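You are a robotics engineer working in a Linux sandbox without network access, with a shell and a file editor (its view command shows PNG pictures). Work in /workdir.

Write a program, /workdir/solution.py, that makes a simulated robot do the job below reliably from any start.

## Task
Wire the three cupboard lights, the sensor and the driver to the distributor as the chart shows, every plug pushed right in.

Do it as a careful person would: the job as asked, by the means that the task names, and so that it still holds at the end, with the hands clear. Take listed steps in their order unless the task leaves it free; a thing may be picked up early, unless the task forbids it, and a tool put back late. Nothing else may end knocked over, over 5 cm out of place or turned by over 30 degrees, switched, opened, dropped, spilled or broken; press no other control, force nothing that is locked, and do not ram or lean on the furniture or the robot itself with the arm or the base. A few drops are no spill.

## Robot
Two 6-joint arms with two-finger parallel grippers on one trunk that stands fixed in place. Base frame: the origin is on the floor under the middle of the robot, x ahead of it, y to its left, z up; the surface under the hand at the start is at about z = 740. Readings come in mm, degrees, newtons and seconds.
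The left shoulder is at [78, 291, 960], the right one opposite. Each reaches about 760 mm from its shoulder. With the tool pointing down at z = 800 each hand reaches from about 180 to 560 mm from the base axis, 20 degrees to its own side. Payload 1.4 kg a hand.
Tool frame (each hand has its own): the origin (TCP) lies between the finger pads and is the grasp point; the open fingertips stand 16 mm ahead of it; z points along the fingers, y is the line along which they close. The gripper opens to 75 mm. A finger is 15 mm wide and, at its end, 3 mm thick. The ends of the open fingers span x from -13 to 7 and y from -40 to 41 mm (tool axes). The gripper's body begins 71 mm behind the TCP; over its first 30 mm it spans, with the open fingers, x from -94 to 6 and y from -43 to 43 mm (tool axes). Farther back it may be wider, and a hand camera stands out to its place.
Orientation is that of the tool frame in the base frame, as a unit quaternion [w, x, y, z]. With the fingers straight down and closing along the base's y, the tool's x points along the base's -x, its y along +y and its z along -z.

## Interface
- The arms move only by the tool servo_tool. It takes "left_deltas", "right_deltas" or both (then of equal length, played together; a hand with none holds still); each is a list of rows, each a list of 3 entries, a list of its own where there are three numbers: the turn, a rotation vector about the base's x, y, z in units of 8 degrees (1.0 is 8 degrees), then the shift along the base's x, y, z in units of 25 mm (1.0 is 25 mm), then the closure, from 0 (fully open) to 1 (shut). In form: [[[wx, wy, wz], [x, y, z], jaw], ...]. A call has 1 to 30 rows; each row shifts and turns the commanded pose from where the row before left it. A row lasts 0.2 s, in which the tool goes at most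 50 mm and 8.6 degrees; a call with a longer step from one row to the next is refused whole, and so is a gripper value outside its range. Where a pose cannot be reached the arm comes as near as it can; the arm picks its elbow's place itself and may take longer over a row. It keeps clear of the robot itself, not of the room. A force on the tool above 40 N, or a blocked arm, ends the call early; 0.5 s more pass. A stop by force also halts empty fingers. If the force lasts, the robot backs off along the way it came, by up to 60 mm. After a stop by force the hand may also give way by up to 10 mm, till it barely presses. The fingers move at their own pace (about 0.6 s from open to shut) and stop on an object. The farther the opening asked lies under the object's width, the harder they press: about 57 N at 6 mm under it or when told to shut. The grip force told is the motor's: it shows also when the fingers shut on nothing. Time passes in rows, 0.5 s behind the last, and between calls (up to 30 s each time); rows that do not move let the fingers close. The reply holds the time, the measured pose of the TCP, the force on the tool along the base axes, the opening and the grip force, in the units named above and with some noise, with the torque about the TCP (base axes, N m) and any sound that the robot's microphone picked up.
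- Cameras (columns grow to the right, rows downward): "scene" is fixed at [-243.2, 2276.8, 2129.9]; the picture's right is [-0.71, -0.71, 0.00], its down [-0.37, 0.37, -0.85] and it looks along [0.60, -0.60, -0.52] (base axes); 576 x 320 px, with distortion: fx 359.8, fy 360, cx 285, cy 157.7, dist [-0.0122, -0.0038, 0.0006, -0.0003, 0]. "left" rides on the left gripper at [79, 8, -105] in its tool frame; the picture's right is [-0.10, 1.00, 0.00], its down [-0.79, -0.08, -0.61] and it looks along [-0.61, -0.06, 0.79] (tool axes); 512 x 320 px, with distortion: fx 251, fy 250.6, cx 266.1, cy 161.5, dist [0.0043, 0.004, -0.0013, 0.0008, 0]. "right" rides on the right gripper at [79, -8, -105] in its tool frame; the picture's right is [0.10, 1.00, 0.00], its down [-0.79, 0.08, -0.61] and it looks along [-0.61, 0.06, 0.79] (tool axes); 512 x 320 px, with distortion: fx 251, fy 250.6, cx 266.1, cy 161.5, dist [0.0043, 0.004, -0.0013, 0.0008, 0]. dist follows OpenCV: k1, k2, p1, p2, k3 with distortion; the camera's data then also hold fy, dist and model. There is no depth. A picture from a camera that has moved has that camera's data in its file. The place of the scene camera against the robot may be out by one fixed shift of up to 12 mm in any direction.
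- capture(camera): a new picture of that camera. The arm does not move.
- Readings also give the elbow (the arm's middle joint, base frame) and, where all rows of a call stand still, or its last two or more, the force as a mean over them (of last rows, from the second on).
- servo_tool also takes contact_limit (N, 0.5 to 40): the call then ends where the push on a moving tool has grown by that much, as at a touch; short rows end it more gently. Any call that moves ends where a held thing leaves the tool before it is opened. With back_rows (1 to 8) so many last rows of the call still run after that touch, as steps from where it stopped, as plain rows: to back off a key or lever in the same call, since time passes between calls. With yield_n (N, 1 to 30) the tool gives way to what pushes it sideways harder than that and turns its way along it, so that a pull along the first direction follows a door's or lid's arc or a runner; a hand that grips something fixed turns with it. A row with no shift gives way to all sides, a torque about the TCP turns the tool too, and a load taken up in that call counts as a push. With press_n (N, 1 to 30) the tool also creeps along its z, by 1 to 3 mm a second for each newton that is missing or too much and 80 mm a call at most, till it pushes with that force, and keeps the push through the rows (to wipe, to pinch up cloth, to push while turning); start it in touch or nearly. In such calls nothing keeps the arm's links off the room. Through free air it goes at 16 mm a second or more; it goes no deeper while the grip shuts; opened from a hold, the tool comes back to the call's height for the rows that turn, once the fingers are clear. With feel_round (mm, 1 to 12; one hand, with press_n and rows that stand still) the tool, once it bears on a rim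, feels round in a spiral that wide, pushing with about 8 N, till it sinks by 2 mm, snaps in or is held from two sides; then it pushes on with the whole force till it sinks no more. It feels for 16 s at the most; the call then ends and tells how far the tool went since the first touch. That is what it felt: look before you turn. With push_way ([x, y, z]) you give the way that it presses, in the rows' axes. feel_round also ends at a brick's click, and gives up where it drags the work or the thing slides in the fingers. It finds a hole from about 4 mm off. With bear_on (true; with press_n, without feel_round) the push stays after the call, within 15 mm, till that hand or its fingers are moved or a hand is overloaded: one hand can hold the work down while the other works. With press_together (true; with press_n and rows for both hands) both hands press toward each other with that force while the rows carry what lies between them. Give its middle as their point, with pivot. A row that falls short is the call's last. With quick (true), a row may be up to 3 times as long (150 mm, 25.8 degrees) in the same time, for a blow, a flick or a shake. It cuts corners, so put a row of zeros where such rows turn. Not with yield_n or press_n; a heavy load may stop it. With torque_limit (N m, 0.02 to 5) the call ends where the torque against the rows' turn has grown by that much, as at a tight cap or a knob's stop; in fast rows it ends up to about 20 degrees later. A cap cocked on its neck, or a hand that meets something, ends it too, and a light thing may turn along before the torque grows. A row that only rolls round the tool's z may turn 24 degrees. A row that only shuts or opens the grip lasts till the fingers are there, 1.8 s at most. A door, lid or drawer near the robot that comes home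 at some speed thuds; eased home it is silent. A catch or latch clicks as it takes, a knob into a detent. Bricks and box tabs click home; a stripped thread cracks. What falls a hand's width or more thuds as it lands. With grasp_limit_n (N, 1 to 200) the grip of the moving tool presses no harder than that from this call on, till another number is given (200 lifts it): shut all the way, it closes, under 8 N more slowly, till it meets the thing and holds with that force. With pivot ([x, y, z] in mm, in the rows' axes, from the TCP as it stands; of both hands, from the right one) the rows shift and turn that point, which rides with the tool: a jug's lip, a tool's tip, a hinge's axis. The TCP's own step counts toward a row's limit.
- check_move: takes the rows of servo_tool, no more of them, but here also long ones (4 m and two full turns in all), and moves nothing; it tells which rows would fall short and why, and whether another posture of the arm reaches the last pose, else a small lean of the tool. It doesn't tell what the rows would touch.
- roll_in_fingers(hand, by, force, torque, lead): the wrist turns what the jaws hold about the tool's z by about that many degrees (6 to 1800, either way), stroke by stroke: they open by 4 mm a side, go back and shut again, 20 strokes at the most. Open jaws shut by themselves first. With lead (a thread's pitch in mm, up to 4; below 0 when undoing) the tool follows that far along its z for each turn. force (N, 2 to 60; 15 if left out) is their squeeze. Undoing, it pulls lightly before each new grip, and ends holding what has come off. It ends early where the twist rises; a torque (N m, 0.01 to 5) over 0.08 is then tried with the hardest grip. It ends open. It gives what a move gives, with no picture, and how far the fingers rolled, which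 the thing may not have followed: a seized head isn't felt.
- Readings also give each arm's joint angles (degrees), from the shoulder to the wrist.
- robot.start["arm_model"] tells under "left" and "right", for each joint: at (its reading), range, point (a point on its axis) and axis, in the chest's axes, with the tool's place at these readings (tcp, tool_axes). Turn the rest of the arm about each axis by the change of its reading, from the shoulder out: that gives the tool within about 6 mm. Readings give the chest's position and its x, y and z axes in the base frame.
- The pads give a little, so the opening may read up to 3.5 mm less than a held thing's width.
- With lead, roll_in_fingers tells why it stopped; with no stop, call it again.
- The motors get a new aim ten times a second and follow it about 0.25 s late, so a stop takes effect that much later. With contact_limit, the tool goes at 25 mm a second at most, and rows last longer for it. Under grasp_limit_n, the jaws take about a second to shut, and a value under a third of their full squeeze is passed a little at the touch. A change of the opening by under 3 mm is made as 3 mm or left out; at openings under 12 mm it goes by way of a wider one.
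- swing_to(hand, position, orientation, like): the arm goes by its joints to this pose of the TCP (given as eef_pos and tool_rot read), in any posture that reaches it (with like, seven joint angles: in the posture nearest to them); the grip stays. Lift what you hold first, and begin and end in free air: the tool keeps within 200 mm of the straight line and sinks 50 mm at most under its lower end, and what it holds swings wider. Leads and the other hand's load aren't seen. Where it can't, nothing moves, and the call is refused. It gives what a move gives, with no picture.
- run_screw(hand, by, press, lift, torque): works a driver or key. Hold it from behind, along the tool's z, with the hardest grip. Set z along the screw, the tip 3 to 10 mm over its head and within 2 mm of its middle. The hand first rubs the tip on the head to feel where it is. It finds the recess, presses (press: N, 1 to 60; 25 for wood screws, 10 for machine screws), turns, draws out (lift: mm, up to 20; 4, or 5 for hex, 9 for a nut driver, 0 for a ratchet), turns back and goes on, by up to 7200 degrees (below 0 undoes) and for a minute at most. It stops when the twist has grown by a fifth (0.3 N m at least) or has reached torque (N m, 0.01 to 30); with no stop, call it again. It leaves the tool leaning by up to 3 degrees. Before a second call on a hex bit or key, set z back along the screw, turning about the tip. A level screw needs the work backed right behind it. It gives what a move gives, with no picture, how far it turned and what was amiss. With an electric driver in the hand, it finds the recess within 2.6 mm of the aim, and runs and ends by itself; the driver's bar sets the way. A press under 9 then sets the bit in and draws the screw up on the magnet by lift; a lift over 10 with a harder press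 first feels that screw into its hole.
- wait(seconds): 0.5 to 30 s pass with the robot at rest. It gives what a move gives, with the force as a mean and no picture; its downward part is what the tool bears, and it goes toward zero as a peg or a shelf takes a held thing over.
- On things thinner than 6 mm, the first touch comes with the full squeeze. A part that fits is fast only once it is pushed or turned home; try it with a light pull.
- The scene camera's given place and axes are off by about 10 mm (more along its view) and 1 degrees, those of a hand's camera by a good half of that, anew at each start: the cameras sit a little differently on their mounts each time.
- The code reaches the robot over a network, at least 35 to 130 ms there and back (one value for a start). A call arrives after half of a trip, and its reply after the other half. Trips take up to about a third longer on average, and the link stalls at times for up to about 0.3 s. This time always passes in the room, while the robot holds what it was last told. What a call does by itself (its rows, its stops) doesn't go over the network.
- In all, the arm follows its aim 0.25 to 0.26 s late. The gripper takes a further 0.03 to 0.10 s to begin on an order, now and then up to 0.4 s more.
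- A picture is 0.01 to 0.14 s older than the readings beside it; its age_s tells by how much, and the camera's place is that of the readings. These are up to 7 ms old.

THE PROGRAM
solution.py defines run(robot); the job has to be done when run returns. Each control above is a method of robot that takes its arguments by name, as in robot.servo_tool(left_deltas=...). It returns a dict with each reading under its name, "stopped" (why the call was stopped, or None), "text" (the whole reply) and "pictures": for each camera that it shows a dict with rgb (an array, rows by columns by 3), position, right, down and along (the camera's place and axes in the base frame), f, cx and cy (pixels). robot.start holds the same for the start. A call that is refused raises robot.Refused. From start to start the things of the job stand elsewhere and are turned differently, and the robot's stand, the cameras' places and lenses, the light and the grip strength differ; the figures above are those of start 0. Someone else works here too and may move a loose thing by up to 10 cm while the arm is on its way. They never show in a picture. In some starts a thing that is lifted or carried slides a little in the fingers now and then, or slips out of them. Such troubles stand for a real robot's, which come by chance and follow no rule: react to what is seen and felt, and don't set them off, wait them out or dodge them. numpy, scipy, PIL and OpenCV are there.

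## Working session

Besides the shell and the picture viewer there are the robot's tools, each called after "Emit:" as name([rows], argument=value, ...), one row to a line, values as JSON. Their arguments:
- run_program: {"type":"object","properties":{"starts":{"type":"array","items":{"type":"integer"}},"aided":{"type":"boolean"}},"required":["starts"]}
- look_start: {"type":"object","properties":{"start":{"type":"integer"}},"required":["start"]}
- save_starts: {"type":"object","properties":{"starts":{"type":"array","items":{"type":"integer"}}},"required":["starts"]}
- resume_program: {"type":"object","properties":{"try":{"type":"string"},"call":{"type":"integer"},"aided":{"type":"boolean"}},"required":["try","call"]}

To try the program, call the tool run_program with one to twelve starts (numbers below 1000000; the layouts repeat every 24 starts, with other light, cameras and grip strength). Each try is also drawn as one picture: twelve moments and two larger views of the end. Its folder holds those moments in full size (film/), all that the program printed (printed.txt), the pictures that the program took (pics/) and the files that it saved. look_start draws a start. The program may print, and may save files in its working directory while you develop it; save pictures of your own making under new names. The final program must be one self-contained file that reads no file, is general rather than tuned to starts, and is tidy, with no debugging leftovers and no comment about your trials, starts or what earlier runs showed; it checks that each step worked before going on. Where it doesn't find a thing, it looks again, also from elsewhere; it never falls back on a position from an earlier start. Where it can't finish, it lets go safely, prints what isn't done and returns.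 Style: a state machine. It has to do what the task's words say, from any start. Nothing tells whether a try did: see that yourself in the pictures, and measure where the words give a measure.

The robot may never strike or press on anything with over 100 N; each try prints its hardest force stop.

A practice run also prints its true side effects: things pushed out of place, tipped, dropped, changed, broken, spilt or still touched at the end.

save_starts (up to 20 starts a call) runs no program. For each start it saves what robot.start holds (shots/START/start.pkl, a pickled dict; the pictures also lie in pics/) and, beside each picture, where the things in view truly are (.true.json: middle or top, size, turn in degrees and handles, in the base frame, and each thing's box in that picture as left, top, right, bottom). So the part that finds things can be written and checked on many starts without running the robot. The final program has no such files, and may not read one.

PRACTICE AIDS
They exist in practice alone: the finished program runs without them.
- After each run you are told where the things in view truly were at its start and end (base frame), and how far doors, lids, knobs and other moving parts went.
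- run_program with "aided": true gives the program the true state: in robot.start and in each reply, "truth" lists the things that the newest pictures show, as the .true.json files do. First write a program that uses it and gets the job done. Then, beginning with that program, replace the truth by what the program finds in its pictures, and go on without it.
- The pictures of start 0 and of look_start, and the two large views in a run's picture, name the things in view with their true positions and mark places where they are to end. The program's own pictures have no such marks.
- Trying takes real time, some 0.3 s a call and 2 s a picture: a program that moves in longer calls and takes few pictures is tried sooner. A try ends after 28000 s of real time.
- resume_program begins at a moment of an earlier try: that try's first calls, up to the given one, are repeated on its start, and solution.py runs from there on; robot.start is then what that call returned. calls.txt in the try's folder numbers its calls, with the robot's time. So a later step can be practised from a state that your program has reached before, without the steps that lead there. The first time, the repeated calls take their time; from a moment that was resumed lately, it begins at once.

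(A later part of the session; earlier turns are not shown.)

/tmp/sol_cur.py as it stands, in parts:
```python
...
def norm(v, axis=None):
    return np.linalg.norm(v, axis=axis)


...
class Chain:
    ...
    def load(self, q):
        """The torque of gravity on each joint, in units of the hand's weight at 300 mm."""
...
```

View /workdir/view/a.png

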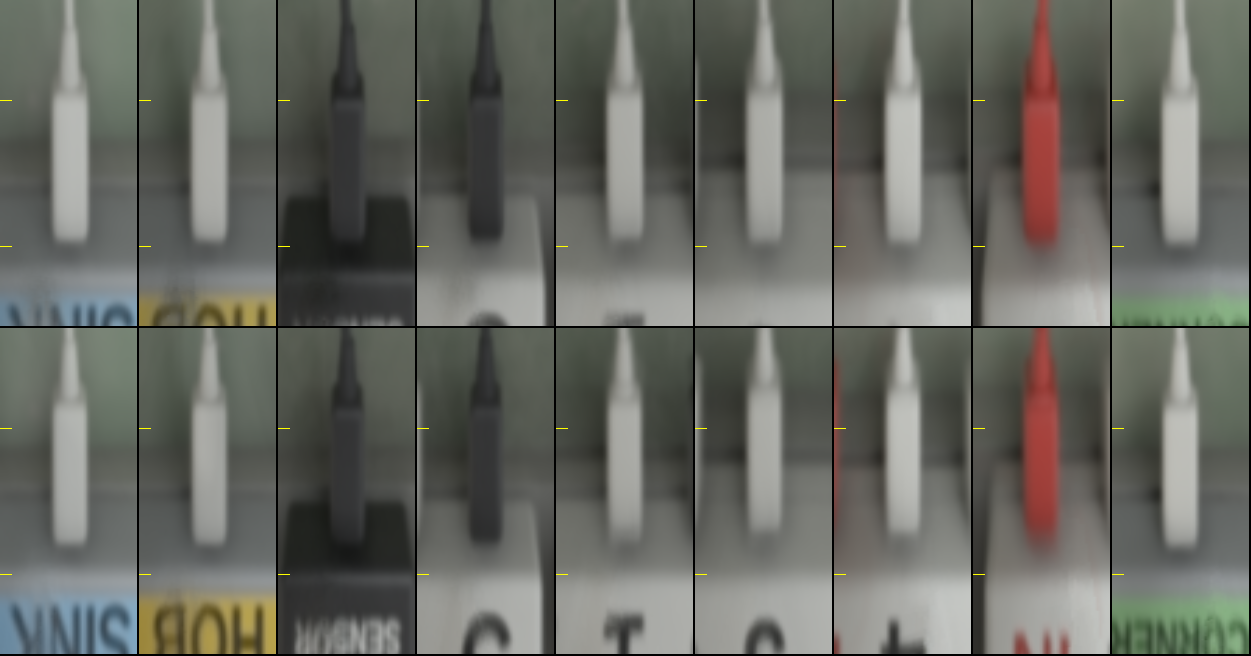

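```bash
cd /workdir; cat > dev/t75.py <<'EOF'
import pickle,numpy as np,cv2
from scipy import ndimage
np.set_printoptions(precision=2,suppress=True,linewidth=200)
D=pickle.load(open('/workdir/dev/t73.pkl','rb'))
A=np.arange(-44,14.01,0.25); L=np.arange(-24,24.1,1.0)
for d in D:
    a,b=d['a'].astype('f4'),d['b'].astype('f4')
    gb=ndimage.gaussian_filter1d(b.mean(2),2.5,0,order=1)*4
    ok=ndimage.minimum_filter1d(d['sb'].astype('u1'),9,0)>0
    win=(A>-4.5)&(A<3.0); cols=ok[win].all(0)&(abs(L)<=20)
    d['ncol']=cols.sum()
    d['ref']=A[win][np.median(gb[win][:,cols],1).argmax()] if cols.sum()>4 else np.nan
    d['refs']=np.median(gb[win][:,cols],1).max() if cols.sum()>4 else np.nan
    # front edge
    sign={'white':-1,'black':1 if d['s']==80 else -1,'red':1}[d['c']]
    f=a.mean(2) if d['c']!='red' else a[...,1]-a[...,0]
    g=sign*ndimage.gaussian_filter1d(f,2.5,0,order=1)*4
    oka=ndimage.minimum_filter1d(d['sa'].astype('u1'),9,0)>0
    g=ndimage.uniform_filter1d(g*oka,9,1)
    win=(A>-10)&(A<2.5); sub=g[win][:,abs(L)<=2]; r,c=np.unravel_index(sub.argmax(),sub.shape)
    d['front']=A[win][r]; d['fs']=sub.max(); d['vis']=oka[win][:,abs(L)<=4].mean()
    d['new']=d['ref']-d['front']
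def st(v): v=np.array(v,float); v=v[np.isfinite(v)]; return f"{np.median(v):5.2f} sd {1.48*np.median(abs(v-np.median(v))):.2f} {np.percentile(v,[0,5,95,100])}"
for s in (297.,213.,139.,80.,48.,-16.,-48.,-80.,-223.):
    E=[d for d in D if d['s']==s]
    print(s,'ref',st([d['ref'] for d in E]),'| front',st([d['front'] for d in E]),'| new',st([d['new'] for d in E]),'| str',np.percentile([d['fs'] for d in E],5).round(2),np.nanpercentile([d['refs'] for d in E],5).round(2))
for d in D:
    if not d['new']<2.0 or (d['run'][-3:],d['s']) in (('164',-80),('212',-80),('253',-80),('443',80)): print(d['run'],d['k'],d['s'],d['eye'].round(),'old',d['old'],'ref',d['ref'],d['ncol'],'front',d['front'],round(d['fs'],2),'vis',d['vis'].round(2),'new',d['new'])
EOF
python3 dev/t75.py 2>&1 | head -70
```

```text
297.0 ref -1.25 sd 0.74 [-4.25 -3.85  0.25  0.5 ] | front -1.00 sd 0.74 [-3.   -2.    0.8   2.25] | new -0.25 sd 0.37 [-4.75 -3.65  0.5   1.  ] | str 0.1 0.08
213.0 ref -1.25 sd 0.74 [-4.25 -4.05 -0.2   0.75] | front -1.00 sd 0.74 [-3.5  -2.55  1.1   2.25] | new -0.25 sd 0.37 [-6.5  -4.75  1.05  2.  ] | str 0.11 0.06
139.0 ref -0.50 sd 0.74 [-2.   -1.5   0.75  1.  ] | front -1.25 sd 0.74 [-3.25 -2.    0.6   2.25] | new  0.75 sd 0.37 [-2.5  -1.75  1.25  2.25] | str 0.08 0.18
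80.0 ref -0.25 sd 0.74 [-2.25 -1.25  1.3   2.25] | front -1.25 sd 0.74 [-3.   -2.3   0.3   0.75] | new  1.00 sd 0.37 [0.5  0.75 1.55 3.75] | str 0.05 0.1
48.0 ref -0.50 sd 0.74 [-1.75 -1.3   1.3   2.  ] | front -1.50 sd 0.74 [-9.75 -2.55  0.05  1.  ] | new  1.25 sd 0.37 [0.   0.5  2.35 8.75] | str 0.05 0.1
-16.0 ref -0.25 sd 0.74 [-2.   -1.25  1.25  1.75] | front -1.25 sd 0.74 [-9.75 -2.8   0.25  1.25] | new  1.00 sd 0.37 [0.25 0.5  2.25 9.25] | str 0.05 0.08
-48.0 ref  0.00 sd 0.74 [-3.25 -1.25  1.25  2.75] | front -1.00 sd 0.74 [-9.75 -2.25  0.25  1.25] | new  0.75 sd 0.37 [-1.5   0.25  1.75 12.5 ] | str 0.07 0.09
-80.0 ref  0.00 sd 0.74 [-2.25 -1.25  2.55  2.75] | front -1.00 sd 0.74 [-3.25 -2.55  1.1   2.25] | new  1.00 sd 0.37 [0.25 0.5  2.05 3.25] | str 0.14 0.09
-223.0 ref -1.00 sd 0.74 [-2.75 -2.25  0.25  0.5 ] | front -0.75 sd 0.74 [-2.5  -1.8   0.5   1.25] | new -0.50 sd 0.37 [-1.5  -1.    0.25  1.75] | str 0.15 0.09
030_start148 813 213.0 [-100.  216.  937.] old 1.5 ref -1.0 16 front -3.0 0.11 vis 0.14 new 2.0
030_start158 670 48.0 [-97.  41. 940.] old 1.0 ref 0.5 13 front -2.25 0.04 vis 0.17 new 2.75
030_start158 672 -16.0 [-129.  -25.  918.] old -1.5 ref 1.75 10 front -6.75 0.01 vis 0.01 new 8.5
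030_start164 920 48.0 [-105.   21.  930.] old 1.0 ref 0.25 22 front -5.0 0.05 vis 0.61 new 5.25
030_start164 929 -80.0 [-129.  -68.  918.] old 0.5 ref -0.5 22 front -1.25 0.19 vis 0.81 new 0.75
030_start167 698 -48.0 [-130.  -50.  921.] old 0.0 ref 0.25 22 front -2.25 0.04 vis 0.55 new 2.5
030_start167 700 -80.0 [-130.  -78.  917.] old 2.5 ref -0.75 19 front -3.25 0.12 vis 0.4 new 2.5
032_start196 929 -16.0 [-129.   -7.  919.] old 0.5 ref -0.75 22 front -2.75 0.16 vis 0.64 new 2.0
032_start212 758 -16.0 [-129.   -0.  919.] old -0.5 ref -0.25 12 front -2.5 0.02 vis 0.0 new 2.25
032_start212 767 -80.0 [-98. -34. 934.] old 4.0 ref -0.5 21 front -1.0 0.31 vis 1.0 new 0.5
033_start218 729 48.0 [-126.   39.  923.] old 0.0 ref 1.25 27 front -0.75 0.23 vis 1.0 new 2.0
033_start218 732 -16.0 [-130.  -24.  922.] old -4.5 ref 1.25 23 front -1.5 0.23 vis 1.0 new 2.75
033_start221 686 -80.0 [-130.  -86.  917.] old 2.0 ref -0.75 21 front -3.0 0.29 vis 0.92 new 2.25
033_start229 731 -16.0 [-130.  -28.  918.] old -1.0 ref 0.25 18 front -2.0 0.02 vis 0.27 new 2.25
033_start237 786 48.0 [-98.  42. 939.] old 1.5 ref 0.0 18 front -2.0 0.15 vis 0.31 new 2.0
040_start323 918 48.0 [-96.  60. 934.] old 1.5 ref 0.5 22 front -2.5 0.12 vis 0.59 new 3.0
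040_start323 920 -16.0 [-96.  -4. 937.] old 1.0 ref 0.5 24 front -1.5 0.23 vis 0.7 new 2.0
041_start253 803 -80.0 [-132.  -66.  921.] old 1.5 ref 0.25 27 front -1.75 0.23 vis 1.0 new 2.0
041_start371 1135 48.0 [-99.  46. 933.] old 0.5 ref 1.5 29 front -0.5 0.29 vis 1.0 new 2.0
041_start443 1056 80.0 [-133.   90.  914.] old -5.5 ref 0.75 21 front -3.0 0.09 vis 0.44 new 3.75
053_start260 981 -48.0 [-130.  -60.  921.] old -0.5 ref 0.0 19 front -5.25 0.03 vis 0.44 new 5.25
054_start272 637 139.0 [-97. 140. 938.] old 0.5 ref -1.0 22 front -3.25 0.29 vis 0.94 new 2.25
054_start273 659 48.0 [-129.   50.  914.] old 0.5 ref -1.0 16 front -9.75 0.0 vis 0.0 new 8.75
054_start491 803 48.0 [-99.  40. 940.] old -0.5 ref 2.0 29 front 0.0 0.29 vis 1.0 new 2.0
058_start276 698 -48.0 [-100.  -11.  930.] old -2.5 ref 2.75 16 front -9.75 0.03 vis 0.15 new 12.5
058_start280 712 -16.0 [-130.  -15.  918.] old 0.5 ref -0.5 13 front -9.75 0.0 vis 0.0 new 9.25
058_start281 787 48.0 [-98.  43. 937.] old 2.5 ref 0.0 23 front -2.25 0.25 vis 0.86 new 2.25
058_start283 972 -80.0 [-98. -87. 929.] old -1.5 ref 2.75 14 front -0.5 0.03 vis 0.08 new 3.25
058_start288 730 -80.0 [-98. -76. 938.] old -1.0 ref 1.0 19 front -2.0 0.03 vis 0.31 new 3.0
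```

```bash
cd /workdir; for r in runs/0{30,32,33,40,41,53,54,58}_start*; do n=$(grep -c "== RESEAT" $r/log.txt); p=$(grep -c "pull 13.0" $r/log.txt); [ $n -gt 0 -o $p -gt 0 ] && echo "$r reseats $n pull13 $p"; done; grep -h "shove" runs/05[348]_start*/log.txt | awk '{print $4}' | sort -n | uniq -c | tr '\n' ' '; echo; grep -h "pull " runs/0{41,53,54,58}_start*/log.txt | awk '{print $4}' | sort -n | uniq -c; cat dev/build.py | head -70
```

```text
runs/030_start164 reseats 0 pull13 1
runs/032_start196 reseats 1 pull13 0
runs/032_start212 reseats 1 pull13 1
runs/040_start323 reseats 0 pull13 1
runs/041_start252 reseats 0 pull13 5
runs/041_start443 reseats 1 pull13 1
runs/053_start467 reseats 1 pull13 0
runs/054_start270 reseats 1 pull13 0
    319 4     313 7     313 10     176 13      88 16       8 19       4 22       4 25 
     36 0.0
     24 5.0
      7 9.0
      6 13.0
import glob,sys,re
# build.py final | [LIMIT=s] [AS=STATE] build.py dev [experiment.py|-] [run:n[:STATE] ...]
def source(extra=None,final=False,resume=None):
    parts=[open(f).read().rstrip('\n')+'\n' for f in sorted(glob.glob('/workdir/src/*.py'))]
    s='\n\n'.join(parts)
    if final: return ''.join(l for l in s.splitlines(True) if not l.rstrip().endswith('#DBG'))
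    if extra and extra!='-':
        for e in extra.split(','): s+='\n\n'+open(e).read()
    return s+f'\n\n_RESUME = {resume!r}\n'+open('/workdir/dev/hooks.py').read()
if __name__=='__main__':
    a=sys.argv+[None]*5
    s=source(a[2],a[1]=='final',[('/workdir/runs/'+x.split(':')[0],int(x.split(':')[1]),(x.split(':')+[None])[2]) for x in a[3:] if x])
    import os
    if a[1]!='final' and os.environ.get('LIMIT'): s=s.replace('_LIMIT = 1800','_LIMIT = '+os.environ['LIMIT'])
    if os.environ.get('AS'): s=s.replace('_RESUME_AS = None','_RESUME_AS = %r'%os.environ['AS'])
    compile(s,'solution.py','exec'); open('/workdir/solution.py','w').write(s); print(len(s.splitlines()),'lines')grep: runs/030_start145/log.txt: No such file or directory
grep: runs/030_start145/log.txt: No such file or directory
bash: [: too many arguments
```

```bash
cd /workdir; cat dev/hooks.py; for r in 030_start164 032_start212 040_start323 041_start443; do echo "-- $r"; grep -A9 -B6 "pull 13.0" runs/$r/log.txt | grep "pull\|eased\|==\|in socket\|TROUBLE" | cut -c1-110; done; for r in 032_start196 053_start467 054_start270; do echo "-- $r"; grep -B4 "== RESEAT" runs/$r/log.txt | cut -c1-100;  grep -A40 "== RESEAT" runs/$r/log.txt | grep "eased\|TROUBLE" | cut -c1-100; done
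```

```text
# ---- development hooks ----
import pickle as _pk, time as _tm, traceback as _tb, glob as _gl, os as _os
_LOG = []; _CALLS = []; _T = [0.0]; _T0 = [0.0]; _LIMIT = 1800; _RESUME_AS = None
def note(*a):
    _LOG.append(f"[{len(_CALLS)} {_T[0]:.0f}s] " + " ".join(str(x) for x in a))
    if a[0] == "==" and _JOB and _JOB[0].wiring: _SNAPS.append((len(_CALLS), a[1], _freeze(_JOB[0])))
import io as _io
_SNAPS = []
def _long(m): return m if len(m) > 15 else vec(m[:14], 0, 0, m[14], 0, 0)
def _freeze(job):
    class P(_pk.Pickler):
        def persistent_id(s, o):
            if isinstance(o, type) and globals().get(o.__name__) is o: return ("class", o.__name__)
            if isinstance(o, View): return ("view", o.call, o.arm.hand)
            if isinstance(o, Arm): return ("arm", o.hand)
            if isinstance(o, Scan): return ("scan", [(v.call, v.arm.hand) for v in o.views])
            if isinstance(o, Hold): return ("hold", o.along, tuple(o))
            if o is job.rig: return ("rig",)
    f = _io.BytesIO(); P(f).dump(job.__dict__)
    return dict(job=f.getvalue(), arms={a.hand: _pk.dumps({k: x for k, x in a.__dict__.items() if k != "chain"}) for a in job.arms}, parked=[a.hand for a in job.rig.parked], board=(job.board.origin, job.board.heading))
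def _thaw(rec, folder, n, name=None):
    """the job as it was at the beginning of a state in an earlier try"""
    n, name, snap = next(x for x in _pk.load(open(f"{folder}/snaps.pkl", "rb")) if x[0] == n and name in (None, x[1]))
    job = Job(rec); arms = {a.hand: a for a in job.arms}; first = {v.arm.hand: v for v in job.views}
    for h, a in arms.items(): a.__dict__.update(_pk.loads(snap["arms"][h])); a.model = _long(a.model)
    job.rig.parked = {arms[h] for h in snap["parked"]}; old = _pk.load(open(f"{folder}/views.pkl", "rb"))["views"]
    _CALLS[:] = rec._old[:n]; _T[0] = _T0[0] = [c[2]["t"] for c in _CALLS if not isinstance(c[2], str) and "t" in c[2]][-1]
    for k in old:
        if k <= n:
            v = _OLD[k] = _VIEWS[k] = View.__new__(View); v.__dict__.update(old[k]); v.arm = arms[v.__dict__.pop("hand")]; v.rgb = v.log = v._open = None
    def view(k, hand):
        if not k: return first[hand]
        v = _VIEWS[k]; v.rgb = cv2.imread(_CALLS[k - 1][2]["pictures"][hand]["file"])[:, :, ::-1].copy(); v.log = np.log(v.rgb.astype(np.float32) + 10); return v
    holds = {h.along: h for h in (*BODY_HOLDS, END_TO_END)}
    class U(_pk.Unpickler):
        def persistent_load(s, p):
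            return {"class": lambda: globals()[p[1]], "view": lambda: view(*p[1:]), "arm": lambda: arms[p[1]], "rig": lambda: job.rig, "hold": lambda: Hold(*p[2]) if len(p) > 2 else holds.get(p[1], BY_THE_CABLE._replace(along=p[1])),
                    "scan": lambda: Scan([view(*k) for k in p[1]], Board(*snap["board"]))}[p[0]]()
    job.__dict__.update(U(_io.BytesIO(snap["job"])).load())
    job.views = []
    job.wiring.costs = job.wiring.__dict__.get("costs") if isinstance(job.wiring.__dict__.get("costs"), dict) else dict.fromkeys(pairings(job.wiring.ends[:6]), 0.0)
    for end in job.wiring.ends: end.__dict__ = {**End(end.colour).__dict__, **end.__dict__}
    for end in job.wiring.ends: end.failures = end.failures if isinstance(end.failures, list) else []
    for end in job.wiring.ends: end.failed_at = end.plug.centre if end.failed_at is None and end.plug else end.failed_at
    return job, name
def _history(folder):
    """start and calls of an earlier try, each picture with the name of its file"""
    start, calls = _pk.load(open(f"{folder}/calls.pkl", "rb"))
    files = sorted([f for f in _gl.glob(f"{folder}/pics/*.png") if not _os.path.basename(f).startswith("000_")], key=lambda f: int(_os.path.basename(f).split("_")[0]))
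    own = [p for c in calls if not isinstance(c[2], str) for p in c[2]["pictures"].values() if "file" not in p]
    for p, f in zip(own, files[len(files) - len(own):]):
        p["file"] = f
    return start, calls
class _End(BaseException):
    pass
class _Rec:
    def __init__(s, r, resume=None):
        s._r = r; s._old = []
        s.Refused = r.Refused if r else type("Refused", (Exception,), {})
        if resume:
            s.start, s._old = _history(resume[0]); s._old = s._old[:resume[1]]
        else:
            s.start = r.start
    def __getattr__(s, n):
        def f(**k):
            if len(_CALLS) < len(s._old):
                name, kw, c = s._old[len(_CALLS)]
                if name != n or set(kw) != set(k):
                    note("DIVERGED", name, list(kw), n, list(k)); print(_LOG[-1]); raise _End()
                _CALLS.append((name, kw, c))
                if isinstance(c, str): raise s.Refused(c)
                _T0[0] = c.get("t", _T0[0])
                r = dict(c); r["pictures"] = {h: dict(p, rgb=cv2.imread(p["file"])[:, :, ::-1].copy()) for h, p in c["pictures"].items()}
            elif s._r is None or _T[0] > _T0[0] + _LIMIT:
                raise _End()
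            else:
                try:
                    r = getattr(s._r, n)(**k)
                except s._r.Refused as e:
                    _CALLS.append((n, k, str(e))); raise
                c = dict(r); c["pictures"] = {h: {a: b for a, b in p.items() if a != "rgb"} for h, p in r.get("pictures", {}).items()}
                _CALLS.append((n, k, c))
            _T[0] = r.get("t", _T[0])
            if r.get("stopped"): note("  stopped:", r["stopped"][:110])
            return r
        return f
import weakref as _wr, resource as _rs
_VIEWS = _wr.WeakValueDictionary(); _JOB = []; _OLD = {}; _META = {}
def _meta(v): return dict({n: x for n, x in v.__dict__.items() if n not in ("rgb", "log", "_open", "arm")}, hand=v.arm.hand)
def _view_del(v):
    if _META is not None and v.__dict__.get("call") and "arm" in v.__dict__: _META[v.call] = _meta(v)
View.__del__ = _view_del
_vi = View.__init__
def _view_init(self, *a):
    _vi(self, *a); self.call = len(_CALLS); _VIEWS[len(_CALLS)] = self
View.__init__ = _view_init
_ji = Job.__init__
def _job_init(self, *a):
    _JOB.append(self); _ji(self, *a)
Job.__init__ = _job_init
def _dump_views(path):
    job = _JOB[0]
    _pk.dump(dict(board=job.board and (job.board.origin, job.board.heading), arms={a.hand: dict(model=a.model, eye=a.eye, hand_margin=a.hand_margin) for a in job.arms},
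                  views=dict(sorted({**_META, **{k: _meta(v) for k, v in list(_VIEWS.items()) if k}}.items()))), open(path, "wb"))
_run = run
def run(robot):
    np.set_printoptions(precision=2, suppress=True, linewidth=220)
    global _RESUME
    def apart(r):
        c = _pk.load(open(f"{r[0]}/calls.pkl", "rb"))[1][r[1] - 1][2]
        d = robot.start
        if "t" in c: return sum(norm(vec(c[h + "_eef_pos"]) - d[h + "_eef_pos"]) for h in HANDS) if "t" in d else 1e9
        return min([norm(vec(p["position"]) - d["pictures"][h]["position"]) for h, p in c["pictures"].items() if h in d.get("pictures", {})] + [1e9])
    _RESUME = min(_RESUME, key=apart) if _RESUME and robot.start.get("t", 1) > 0 else None
    rec = _Rec(robot, _RESUME)
    try:
        if _RESUME:
            job, name = _thaw(rec, *_RESUME); job.run(State[_RESUME_AS or name])
        else:
            _run(rec)
    except _End:
        note("TIME LIMIT"); print("dev time limit")
    except Exception:
        note(_tb.format_exc()); print(_tb.format_exc()[-600:])
    note("cpu", _tm.process_time(), "peak MB", _rs.getrusage(_rs.RUSAGE_SELF).ru_maxrss // 1024); _dump_views("views.pkl"); _pk.dump(_SNAPS, open("snaps.pkl", "wb"))
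    _pk.dump((dict(rec.start), _CALLS), open("calls.pkl", "wb")); open("log.txt", "w").write("\n".join(_LOG) + "\n")
-- 030_start164
[873 1554s]   eased [-1.5   0.31 -1.51] [ 1.  -2.8  1.7] 12.0 
[874 1557s]   pull 0.0 [-1.97 -1.2  -0.8 ] [ 6.1 -5.  -2.5]
[875 1559s]   pull 5.0 [-5.38 -0.44 -0.85] [ 3.5  3.7 -4.3]
[876 1560s]   pull 9.0 [-7.28 -1.53 -1.45] [ 8.4  1.8 -1.7]
[877 1562s]   pull 13.0 [-105.23    2.45  -25.68] [ 4.9 -5.1  0.8]
[877 1562s] == GAUGE
[881 1568s] == INSERT
-- 032_start212
[714 1142s]   eased [ 3.71 -0.52 -3.57] [-0.8 -0.1  1.7] 11.9 
[715 1144s]   pull 0.0 [-1.06  0.81 -0.16] [ 6.9  2.9 -4.7]
[716 1146s]   pull 5.0 [-3.97  0.37 -0.07] [ 3.7 -1.7 -3.4]
[717 1147s]   pull 9.0 [-4.95  0.5  -0.33] [11.6  0.5 -2. ]
[718 1149s]   pull 13.0 [-6.97  0.52 -0.77] [15.8  2.7  0. ]
[721 1153s] == VERIFY
[723 1154s] in socket red -80.0 3.0 0.78
[723 1154s] == RESEAT
-- 040_start323
[597 1136s]   eased [ 4.05  5.89 -9.46] [-1.7  0.3  0.6] 12.2 
[598 1138s]   pull 0.0 [-1.88  1.13  0.65] [10.1  1.5 -3.9]
[599 1140s]   pull 5.0 [-4.68  1.97  1.28] [ 3.  -3.9 -1.1]
[600 1141s]   pull 9.0 [-7.59  3.2   0.23] [ 8.1 -6.6  0. ]
[601 1142s]   pull 13.0 [-129.27   26.13  -16.47] [2.3 1.7 0.5]
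[601 1142s] == GAUGE
[605 1150s] == INSERT
-- 041_start443
[729 1402s]   eased [-0.58 -0.06 -3.71] [-3.1  0.3 -0.4] 12.2 
[730 1404s]   pull 0.0 [-2.25  1.29 -0.32] [ 7.4 -2.7 -4. ]
[731 1405s]   pull 5.0 [-4.85  0.28 -0.59] [ 2.9 -5.5 -1.3]
[732 1407s]   pull 9.0 [-6.79  0.96 -0.81] [ 9.9 -6.8 -2.1]
[733 1408s]   pull 13.0 [-9.21  1.6  -1.51] [ 13.5 -10.3  -0.1]
[736 1414s] == VERIFY
[738 1415s] in socket black 80.0 4.5 0.86
[738 1415s] == RESEAT
-- 032_start196
[886 1428s] in socket white -48.0 -1.0 0.96
[888 1429s] in socket red -80.0 -0.5 0.56
[890 1431s] in socket red -80.0 0.0 0.55
[892 1434s] in socket red -80.0 -0.5 0.7
[892 1434s] == RESEAT
[912 1482s]   eased [ 6.51 -1.01 -1.79] [2.4 2.  1.9] 12.2 
-- 053_start467
[1078 1996s]   push 10 [ 2.18 -0.04 -0.67] [-11.8   8.3  -0.2] snap
[1080 1999s]   eased [ 0.67 -0.91 -1.52] [-3.5  1.7  0.7] 11.9 snap
[1082 2003s] == VERIFY
[1085 2008s] in socket white 297.0 5.0 0.68
[1085 2008s] == RESEAT
[1091 2018s] TROUBLE RESEAT something lies under the fingers
-- 054_start270
[671 1124s] in socket black 80.0 -0.5 0.84
[673 1126s] in socket white 48.0 13.5 0.81
[675 1127s] in socket white 48.0 -0.5 0.95
[677 1130s] in socket white 48.0 5.5 0.91
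[677 1130s] == RESEAT
[696 1178s]   eased [ 3.34  0.32 -0.38] [ 0.8 -1.2  1.8] 12.0 
```

```bash
cd /workdir; cp -r src old/src060; cat > dev/t76.py <<'EOF'
import pickle,numpy as np,cv2
from scipy import ndimage
np.set_printoptions(precision=2,suppress=True,linewidth=200)
D=pickle.load(open('/workdir/dev/t73.pkl','rb'))
A=np.arange(-44,14.01,0.25); L=np.arange(-24,24.1,1.0)
def edge(p,lo,hi):
    g=ndimage.gaussian_filter1d(p,2.5,order=1)*4; w=(A>=lo)&(A<=hi); return A[w][g[w].argmax()],g[w].max()
for d in D:
    a,b=d['a'].astype('f4'),d['b'].astype('f4')
    cols=d['sb'][(A>-6)&(A<5)].all(0)&(abs(L)<=20)
    d['ncol']=cols.sum(); d['vis']=d['sa'][(A>-20)&(A<3)][:,abs(L)<=3].all()
    if d['ncol']<8 or not d['vis']: d['new']=d['ref']=d['front']=np.nan; continue
    d['ref'],d['rs']=edge(np.median(b.mean(2)[:,cols],1),-3.5,3)
    prof=a[:,abs(L)<=3].mean(1); own=np.median(prof[(A>-18)&(A<-9)],0)
    d['front'],d['fs']=edge(np.linalg.norm(prof-own,axis=1),-9,2.5)
    d['new']=d['ref']-d['front']
def st(v): v=np.array(v,float); v=v[np.isfinite(v)]; return f"{len(v)} {np.median(v):5.2f} sd {v.std():.2f} {np.percentile(v,[0,5,95,100])}"
for s in (297.,213.,139.,80.,48.,-16.,-48.,-80.,-223.):
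    E=[d for d in D if d['s']==s]
    print(s,'ref',st([d['ref'] for d in E]),'| new',st([d['new'] for d in E]),np.percentile([d['fs'] for d in E if 'fs' in d],[0,50]))
for d in D:
    if abs(d['new']-(0.9 if abs(d['s'])<200 else -0.3))>1.0: print(d['run'],d['k'],d['s'],d['eye'].round(),'old',d['old'],'ref',d['ref'],d['ncol'],'front',d['front'],round(d['fs'],2),'new',d['new'])
EOF
python3 dev/t76.py 2>&1 | head -50
```

```text
297.0 ref 44 -1.50 sd 0.98 [-3.5  -3.5  -0.29  1.  ] | new 44 -0.25 sd 1.00 [-3.75 -3.    0.25  0.5 ] [0.18 0.62]
213.0 ref 43 -1.50 sd 1.03 [-3.5  -3.5   0.25  1.  ] | new 43 -0.25 sd 1.56 [-6.   -4.22  1.17  2.25] [0.29 0.64]
139.0 ref 38 -0.50 sd 0.73 [-2.   -1.54  0.79  1.  ] | new 38  0.62 sd 1.52 [-2.25 -1.79  1.04  8.  ] [0.22 0.47]
80.0 ref 38 -0.38 sd 0.86 [-2.   -1.29  1.07  2.  ] | new 38  0.50 sd 1.62 [-3.5  -0.04  0.79  9.5 ] [0.28 0.47]
48.0 ref 34 -0.25 sd 1.05 [-2.   -1.42  1.84  2.25] | new 34  1.00 sd 0.50 [0.25 0.41 1.92 2.5 ] [0.28 0.42]
-16.0 ref 37  0.50 sd 0.82 [-1.5  -1.05  1.55  2.  ] | new 37  0.75 sd 0.46 [0.   0.25 1.25 3.  ] [0.26 0.4 ]
-48.0 ref 55  0.00 sd 0.93 [-3.25 -1.5   1.32  2.25] | new 55  0.75 sd 0.60 [-1.5   0.    1.57  2.5 ] [0.29 0.41]
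-80.0 ref 44 -0.25 sd 1.03 [-2.5  -2.14  1.75  2.25] | new 44  0.25 sd 0.52 [-1.5  -0.25  0.75  2.25] [0.11 0.22]
-223.0 ref 40 -1.25 sd 0.74 [-2.5  -2.5   0.    0.75] | new 40 -0.50 sd 0.28 [-1. -1.  0.  0.] [0.49 0.61]
030_start157 687 -80.0 [-129.  -89.  917.] old 4.0 ref -2.25 27 front -2.0 0.16 new -0.25
030_start158 676 -48.0 [-130.  -58.  919.] old -0.5 ref 1.0 26 front -1.25 0.54 new 2.25
030_start158 679 -80.0 [-131.  -90.  916.] old 0.0 ref -0.25 24 front 0.0 0.18 new -0.25
033_start218 729 48.0 [-126.   39.  923.] old 0.0 ref 1.5 26 front -0.75 0.4 new 2.25
033_start218 732 -16.0 [-130.  -24.  922.] old -4.5 ref 1.75 23 front -1.25 0.41 new 3.0
033_start220 803 80.0 [-157.   64.  894.] old -5.5 ref -0.75 28 front -0.5 0.44 new -0.25
033_start227 766 297.0 [-128.  170.  854.] old 2.0 ref -3.5 41 front -1.5 0.35 new -2.0
033_start227 769 213.0 [-189.  193.  851.] old -10.0 ref 0.25 29 front -1.0 0.36 new 1.25
033_start227 771 139.0 [-166.  121.  890.] old -7.5 ref -2.0 26 front 0.0 0.53 new -2.0
040_start299 1138 297.0 [-133.  180.  854.] old -3.5 ref -3.5 41 front -0.5 0.3 new -3.0
040_start299 1141 213.0 [-175.  150.  851.] old 5.5 ref -3.5 37 front 0.5 0.37 new -4.0
040_start299 1150 139.0 [-161.  135.  895.] old -9.0 ref -1.0 33 front -9.0 0.61 new 8.0
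040_start299 1160 -80.0 [-97. -81. 937.] old 0.0 ref 0.0 29 front 0.25 0.17 new -0.25
040_start323 910 297.0 [-152.  201.  856.] old -3.5 ref -2.75 41 front 0.25 0.21 new -3.0
040_start323 912 213.0 [-182.  179.  851.] old -10.0 ref -3.0 38 front 1.5 0.34 new -4.5
040_start323 914 139.0 [-158.  160.  893.] old -7.0 ref 0.75 41 front 2.25 0.22 new -1.5
041_start252 910 -48.0 [-95. -53. 939.] old -9.0 ref -3.25 30 front -1.75 0.31 new -1.5
041_start252 913 -80.0 [-98. -86. 937.] old -3.5 ref -2.5 30 front -1.0 0.11 new -1.5
041_start253 803 -80.0 [-132.  -66.  921.] old 1.5 ref 0.5 27 front -1.75 0.21 new 2.25
041_start254 673 -80.0 [-130.  -76.  919.] old -1.0 ref 0.75 24 front 1.0 0.24 new -0.25
041_start371 1124 297.0 [-132.  176.  841.] old 2.5 ref -1.5 41 front 1.75 0.29 new -3.25
041_start371 1127 213.0 [-173.  152.  852.] old -10.0 ref -2.5 41 front 1.75 0.33 new -4.25
041_start371 1130 139.0 [-162.  133.  889.] old -6.5 ref 0.25 31 front 2.5 0.43 new -2.25
041_start371 1135 48.0 [-99.  46. 933.] old 0.5 ref 2.0 29 front -0.5 0.51 new 2.5
041_start371 1144 -80.0 [-98. -83. 937.] old -1.0 ref 1.0 29 front 1.25 0.2 new -0.25
041_start395 1196 213.0 [-181.  170.  855.] old -10.0 ref -2.0 32 front -3.25 0.37 new 1.25
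041_start419 1009 297.0 [-124.  172.  857.] old -3.5 ref -2.0 41 front 0.5 0.28 new -2.5
041_start419 1012 213.0 [-186.  193.  854.] old -10.0 ref 1.0 32 front -1.25 0.41 new 2.25
041_start419 1014 139.0 [-165.  123.  890.] old -10.0 ref -1.25 29 front 0.5 0.53 new -1.75
041_start443 1052 297.0 [-181.  173.  852.] old 11.5 ref -3.5 41 front 0.25 0.2 new -3.75
041_start443 1052 213.0 [-181.  173.  852.] old -10.0 ref -3.5 41 front 0.25 0.29 new -3.75
041_start443 1054 139.0 [-162.  153.  888.] old -10.0 ref -1.25 24 front 0.25 0.33 new -1.5
053_start258 647 -80.0 [-129.  -77.  919.] old 0.0 ref -0.75 26 front -0.5 0.21 new -0.25
053_start467 1113 213.0 [-183.  176.  852.] old -10.0 ref -3.5 29 front -0.75 0.34 new -2.75
054_start268 717 139.0 [-130.  143.  920.] old 1.5 ref -0.75 25 front -0.5 0.39 new -0.25
054_start270 706 80.0 [-95.  74. 940.] old -0.5 ref -1.0 26 front 2.5 0.28 new -3.5
054_start272 648 -80.0 [-129.  -80.  912.] old 1.5 ref -2.25 28 front -2.0 0.19 new -0.25
054_start273 666 -48.0 [-132.  -47.  919.] old 0.5 ref 1.5 29 front -1.0 0.35 new 2.5
054_start491 795 297.0 [-126.  173.  856.] old 1.0 ref 1.0 41 front 2.5 0.38 new -1.5
054_start491 797 213.0 [-186.  193.  851.] old -10.0 ref -3.5 41 front 2.5 0.35 new -6.0
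054_start491 799 139.0 [-163.  125.  889.] old -10.0 ref 1.0 32 front 1.5 0.42 new -0.5
```

```bash
cd /workdir; cat src/g_leads.py | sed -n 1,260p
```

```text
# ----------------------------------------------------------------------------------------------------------------
# Plugs and leads on the table. A plug's frame: the middle of its body, x along the pin
# ----------------------------------------------------------------------------------------------------------------

COLOURS = WHITE, BLACK, RED = ("white", "black", "red")
HALF_LENGTH, HALF_WIDTH, TAIL, CABLE_RADIUS = 13.0, 6.5, 10.0, 1.75
PIN = {WHITE: 10.0, BLACK: 15.0, RED: 10.0}
CABLE = {WHITE: 430.0, BLACK: 265.0, RED: 245.0}  # from tail to tail, or to the driver
STRIDES, LAYERS, LAYER = 72, 17, 3.0  # a white cable is traced in so many strides, through so many layers of 3 mm
STRIDE, LOWEST = CABLE[WHITE] / STRIDES, TABLE + 2.0
# The ways in which a cable may bend in one stride, as tangents sideways and upward.
BENDS = np.array([(0.0, 0.0)] + [size * level(angle)[:2] for size in (0.1, 0.27, 0.53) for angle in range(0, 360, 45)])
GREEN = np.float32([-0.2, 1.0, -0.8])
TABLE_FRONT, TABLE_RIGHT, TABLE_LEFT = -248.0, -440.0, 505.0
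BODY = np.array(list(itertools.product((-HALF_LENGTH, HALF_LENGTH), *[(-HALF_WIDTH, HALF_WIDTH)] * 2)))


class Plug:
    """A plug and how it lies; fit tells how clearly it was seen, and surety how clearly which end has the pin."""

    def __init__(self, colour, centre, axes, fit=0.0, surety=0.0):
        self.colour, self.centre, self.axes, self.fit, self.surety = colour, vec(centre), axes, fit, surety

    def reversed(self):
        return Plug(self.colour, self.centre, self.axes * [-1, -1, 1], self.fit, -self.surety)

    @property
    def heading(self):
        return heading_of(self.axes[:, 0])

    def place(self, along, left=0.0, up=0.0):
        return self.centre + np.stack(np.broadcast_arrays(along, left, up), -1) @ self.axes.T
    def __repr__(self):  #DBG
        return f"<{self.colour} {self.centre.round(1)} h{self.heading:.0f} f{self.fit:.2f} s{self.surety:.2f}>"  #DBG


def on_table(local, margin=0.0):
    """Whether these places, in the board's frame, lie on the free part of the table."""
    ahead, left = local[..., 0], local[..., 1]
    plate = (ahead > PLATE[0] - margin) & (left > PLATE[1] - margin) & (left < PLATE[2] + margin)
    return ((ahead > TABLE_FRONT + margin) & (ahead < BACK_WALL - margin) & (left > TABLE_RIGHT + margin)
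            & (left < TABLE_LEFT - margin) & ~plate)


def relief_of(view, board):
    """Each pixel's colour against that of the table around it, and for each paint how far to trust the pixel."""
    colour = np.log(blur(view.rgb.astype(np.float32), 0.6) + 3.0)
    small = cv2.resize(colour, None, fx=0.25, fy=0.25, interpolation=cv2.INTER_AREA)
    pixels = 4.0 * np.indices(small.shape[:2])[::-1].reshape(2, -1).T + 1.5

    def free(height, margin):
        places = view.on_plane(pixels, UP * (TABLE + height))
        inside = on_table(board.local(places), margin) & ((places - view.eye) @ view.axes[:, 2] > 0)
        return inside.reshape(small.shape[:2]).astype(np.float32)

    table = free(0.0, 3.0) * shrink(view.open_mask(), 4)[2::4, 2::4]
    if table.sum() < 30:
        return np.zeros_like(colour), 0.0
    ground = np.broadcast_to(np.median(small[table > 0], 0), small.shape)
    for spread, sigma in ((0.3, 8.0), (0.16, 4.0), (0.12, 3.0)):
        apart = small - ground
        weight = table * np.exp(-(apart ** 2).mean(2) / spread ** 2 - ((apart @ GREEN) / 0.1) ** 2)
        ground = (blur(small * weight[..., None], sigma) + 0.02 * ground) / (blur(weight, sigma) + 0.02)[..., None]
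    low, high = free(0.0, 0.0), free(2 * HALF_WIDTH + 1.0, 0.0)
    ground, trust = [cv2.resize(image, view.rgb.shape[1::-1], interpolation=cv2.INTER_LINEAR)
                     for image in (ground, np.dstack([np.maximum(low, high), low, np.maximum(low, high)]))]
    return colour - ground, trust


def redness(relief):
    return np.clip((relief[..., 0] - relief[..., 1:].mean(2) - 0.3) / 0.7, 0.0, 1.0)


def greyness(relief):
    """1 for what is neither red nor as green as the table. A shadow stays green, which tells it from a black plug."""
    return np.clip(-blur(relief @ GREEN, 0.6) / 0.17, -0.2, 1.1) * np.clip(1.0 - 3.0 * redness(relief), 0.0, 1.0)


def paints(view, board):
    """How white, black and red each pixel is against the table around it, in three channels of about 0 to 1."""
    relief, trust = relief_of(view, board)
    light, red, grey = relief.mean(2), redness(relief), greyness(relief)
    dark = np.clip((-light - 0.1) / 0.3, 0.0, 1.0)
    white = (1.0 - dark) * (0.4 * grey + 0.6 * np.clip(light / 0.45, -0.2, 1.1) * (red < 0.2))
    black = 0.75 * grey * dark + 0.3 * np.clip((-light - 0.3) / 0.6, 0.0, 1.0) * (red < 0.2)
    return bridged(np.float32(np.dstack([white, black, red]) * (0.4 + 0.6 * trust)))


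def bridged(paint):
    """The paints with each of them carried on under the cables of other colours that lie across it."""
    own = np.maximum(paint, 0.0)
    cover = np.clip(cv2.dilate(own.sum(2, keepdims=True) - own, disc(1)) / 0.5, 0.0, 1.0)
    return paint + cover * (cv2.morphologyEx(paint, cv2.MORPH_CLOSE, disc(6)) - paint)


def before_plate(view, board, paint):
    """The paints with what lies before the plate's grey front judged against that front, where it faces the camera."""
    if board.local(view.eye)[0] > PLATE[0] - 10.0:
        return paint
    light = blur(view.log.mean(2), 0.6)
    front = Grid(board.place(PLATE[0], PLATE[2], PLATE_TOP), -UP, -board.axes[:, 1], (20, int(PLATE[2] - PLATE[1])))
    shades, seen = view.sample(front.points(), light)
    ground = np.ma.median(np.ma.array(shades, mask=~seen), 1, keepdims=True).filled(0.0)
    for spread in (0.3, 0.2, 0.15):
        weight = seen * np.exp(-((shades - ground) / spread) ** 2)
        total, weight = ndimage.gaussian_filter1d([shades * weight, weight], 20.0)
        ground = np.float32((total + 0.02 * ground) / (weight + 0.02))
    places = view.on_plane(np.indices(light.shape)[::-1].reshape(2, -1).T, front.origin, board.axes[:, 0])
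    rows, columns = [each.reshape(light.shape) for each in front.cell(places)]
    light -= lookup(ground, columns, rows)
    red = paint[..., 2]
    own = np.dstack([np.clip(light / 0.5, 0.0, 1.0), np.clip((-light - 0.08) / 0.35, 0.0, 1.0) * (red < 0.2), red])
    rays = ((places - view.eye) @ board.axes[:, :2]).reshape(light.shape + (2,))
    share = np.clip(np.minimum(rows, PLATE_TOP - TABLE + 1.0 - rows), 0.0, 1.0)
    share *= (columns > 0) * (columns < front.shape[1]) * np.clip((rays[..., 0] / norm(rays, 2) - 0.5) / 0.25, 0.0, 1.0)
    return np.float32(paint + share[..., None] * (own - paint))


def plug_fit(view, image, centres, axes, margin):
    """How well plugs in these poses fit one channel of a view's paints, and what share of each one is in view."""
    eye = np.einsum("nij,ni->nj", axes, view.eye - centres)

    def shade(points):
        values, seen = view.sample(centres[:, None] + np.einsum("nij,pj->npi", axes, points), image)
        return values, seen.astype(np.float32)

    def step(points, normal):
        (inner, seen), (outer, seen_too) = shade(points - margin * normal), shade(points + margin * normal)
        return ((inner - outer) * seen * seen_too).sum(1) / np.maximum((seen * seen_too).sum(1), 0.5 * len(points))

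    top, seen = shade(np.array([(x, y, HALF_WIDTH) for x in np.linspace(-10, 10, 5) for y in (-4, 0, 4)]))
    top = np.minimum(top, 1.0)
    mean = (top * seen).sum(1) / np.maximum(seen.sum(1), 1.0)
    fit = solid = 0.4 * mean + 0.6 * np.sort(np.where(seen > 0, top, mean[:, None]), 1)[:, :7].mean(1)
    for axis, sign in itertools.product((0, 1), (-1, 1)):
        normal, half = sign * np.eye(3)[axis], BODY[-1, axis]
        spots = np.linspace(-11, 11, 7) if axis else (-5.0, -3.5, 3.5, 5.0)
        edge = half * normal + np.outer(spots, np.eye(3)[1 - axis])
        shown = np.clip((eye @ normal - half) / np.maximum(eye[:, 2], 1.0) * HALF_WIDTH / margin, 0.0, 1.0)
        upper, lower = step(edge + HALF_WIDTH * UP, normal), step(edge - (HALF_WIDTH - 1.0) * UP, normal)
        fit = fit + (0.4 if axis else 0.3) * (np.maximum(upper, -0.1) + shown * np.maximum(lower, 0.0))
    return fit * np.clip(0.4 + 1.1 * solid, 0.4, 1.0), seen.mean(1)


def tail_fit(view, image, plug):
    """How clearly a view shows a tail with a cable behind this plug: from about -1 (none) to 1."""
    eye = (view.eye - plug.centre) @ plug.axes

    def shade(along, left, up):
        values, seen = view.sample(plug.place(along, left, up), image)
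        hidden = along + (eye[0] - along) * (HALF_WIDTH - up) / (eye[2] - up) > -HALF_LENGTH - 1.5
        return (np.clip(values / 0.8, 0.0, 1.0) - 0.5) * (seen & ~(hidden & (eye[0] > along)))

    flanks = shade(np.array([-15.5, -18.0, -20.5]), np.array([[-2.3], [2.3]]), 1.0).mean()
    swing, bend, run = np.meshgrid(np.arange(-24, 25, 6), np.arange(-2.4, 2.5, 0.4), np.arange(2, 40, 4), indexing="ij")
    arcs = -HALF_LENGTH - TAIL - 4.0 * np.exp(1j * np.radians(swing + bend * run)).cumsum(2)
    cable = np.average(shade(arcs.real, arcs.imag, np.maximum(-0.2 * run, -4.5)), 2, 50.0 - run).max()
    return 0.8 * flanks + 1.2 * cable


class Scan:
    """What some views of the table show of the plugs and leads."""

    def __init__(self, views, board):
        self.views, self.board = views, board
        self.paints = {view: before_plate(view, board, paints(view, board)) for view in views}

    def picture(self, grid):
        """The paints on a raster, and how well each cell is seen."""
        return mosaic(self.views, grid.points(), self.paints.get)

    def litter(self):
        grid = self.board.plan(0.0, TABLE_LEFT, TABLE + 3.0, (130, 475), 2.0)
        return grid, np.clip(self.picture(grid)[0].max(2) - 0.25, 0.0, 1.0)

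    def clutter(self, points):
        """How much of any paint lies at these places of the table, as a mean."""
        grid, litter = self.litter
        return lookup(litter, *grid.cell(points)[::-1]).mean()

    def witnesses(self, colour, point):
        """The views that see a point best, each with its weight and its paint of a colour."""
        rated = [(view.sample(point)[1] * (view.eye[2] - TABLE) / norm(view.eye - point) ** 2, view)
                 for view in self.views]
        return [(quality ** 2, view, np.ascontiguousarray(self.paints[view][..., COLOURS.index(colour)]))
                for quality, view in sorted(rated, key=lambda pair: -pair[0])[:3] if quality > 0]

    def fits(self, colour, centres, axes, margin):
        total, weights = np.zeros(len(centres)), 1e-30
        for weight, view, image in self.witnesses(colour, centres.mean(0)):
            fit, share = plug_fit(view, image, centres, axes, margin)
            weight *= share.mean() ** 4 + 1e-3
            total, weights = total + weight * fit, weights + weight
        return total / weights

    def tail(self, plug):
        """How clearly the views show a tail with a cable behind this plug, or 0 if none of them can tell."""
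        witnesses = self.witnesses(plug.colour, plug.place(-HALF_LENGTH))
        return (sum(weight * tail_fit(view, image, plug) for weight, view, image in witnesses)
                / (1e-30 + sum(weight for weight, _, _ in witnesses)))

    def orient(self, plug):
        """The plug, turned round if the cable is seen at its other end."""
        plug.surety = self.tail(plug) - self.tail(plug.reversed())
        return plug if plug.surety > 0 else plug.reversed()

    def search(self, plug, reach, step, turns, margin):
        """The best of the poses around that of a plug."""
        shifts = np.arange(-reach, reach + 0.01, step)
        centres = plug.place(*np.meshgrid(shifts, shifts)).reshape(-1, 3)
        axes = np.array([frame(plug.heading + angle) for angle in turns])
        centres, axes = np.repeat(centres, len(axes), 0), np.tile(axes, (len(centres), 1, 1))
        fits = self.fits(plug.colour, centres, axes, margin)
        return Plug(plug.colour, centres[fits.argmax()], axes[fits.argmax()], fits.max())

    def sharpen(self, plug):
        plug = self.search(plug, 3.0, 1.0, np.arange(-12, 13, 4), 1.6)
        return self.search(plug, 1.0, 0.5, np.arange(-3, 4, 1.5), 1.2)

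    def plugs(self, colour, around=None, reach=None):
        """All that may be plugs of a colour, the clearest first."""
        if around is None:
            grid = self.board.plan(60, TABLE_LEFT, TABLE + 11.0, (215, 630), 1.5)
        else:
            grid = Grid(vec(around[:2] + reach, TABLE + 11.0), (-1, 0, 0), (0, -1, 0), (int(reach / 0.75),) * 2, 1.5)
        (picture, quality), places, found = self.picture(grid), grid.points(), []
        inside = on_table(self.board.local(places), -4.0) & (quality > 0.2) & (places[..., 0] > PLATFORM[0] - 50.0)
        solid = cv2.morphologyEx(np.clip(picture[..., COLOURS.index(colour)], 0, 1) * inside, cv2.MORPH_OPEN, disc(2))
        while len(found) < 24 and (heaps := blur(solid, 4.0)).max() > 0.12:
            peak = Plug(colour, vec(places.reshape(-1, 3)[heaps.argmax(), :2], TABLE + HALF_WIDTH), np.eye(3))
            found.append(self.sharpen(self.search(peak, 7.5, 2.5, np.arange(0, 180, 15), 2.4)))
            body = np.abs((places - found[-1].centre) @ found[-1].axes[:, :2]) < BODY[-1, :2] + 3.0
            solid[body.all(2) | (norm(places[..., :2] - peak.centre[:2], 2) < 8.5)] = 0.0
        distinct = []
        for plug in sorted(found, key=lambda each: -each.fit):
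            local = self.board.local(plug.centre)
            margin = 2.0 if local[0] < 15.0 else 30.0
            if on_table(local, margin) and not any(overlap(plug, other) for other in distinct):
                distinct.append(self.orient(plug))
        return distinct

    def gaps(self, colour):
        """A raster of the table, and how much each cell lacks of a colour's paint: from 0 to 1."""
        grid = self.board.plan(20.0, TABLE_LEFT, TABLE + 3.0, (290, 945))
        picture, quality = self.picture(grid)
        paint = blur(picture[..., COLOURS.index(colour)], 0.7)
        return grid, np.where(quality > 0.2, 1.0 - np.clip(paint / 0.7, 0.0, 1.0), 0.6).astype(np.float32)

    def cable(self, plug, reach):
        """Places near a plug where its cable is clearly seen, each as a plug that lies there along the cable."""
        grid, gaps = self.gaps(plug.colour)
        ways = np.exp(1j * np.radians(np.arange(0.0, 180.0, 10.0)))
        cells = np.argwhere(gaps < 0.4) @ [1.0, 1j]
        if plug.colour == WHITE:
            strides = itertools.islice(self.trace(plug), 3, math.ceil((reach - TAIL) / STRIDE), 4)
            cells = np.array([complex(*grid.cell(places[costs.argmin()])) for places, _, costs in strides])
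        strips = cells[:, None, None, None] + ways[:, None, None] * (np.arange(-9.0, 10.0, 3.0) + [[-6j], [0j], [6j]])
        shades = lookup(gaps, strips.imag, strips.real).mean(3)
        clarity = shades[..., ::2].min(2) - shades[..., 1]
```

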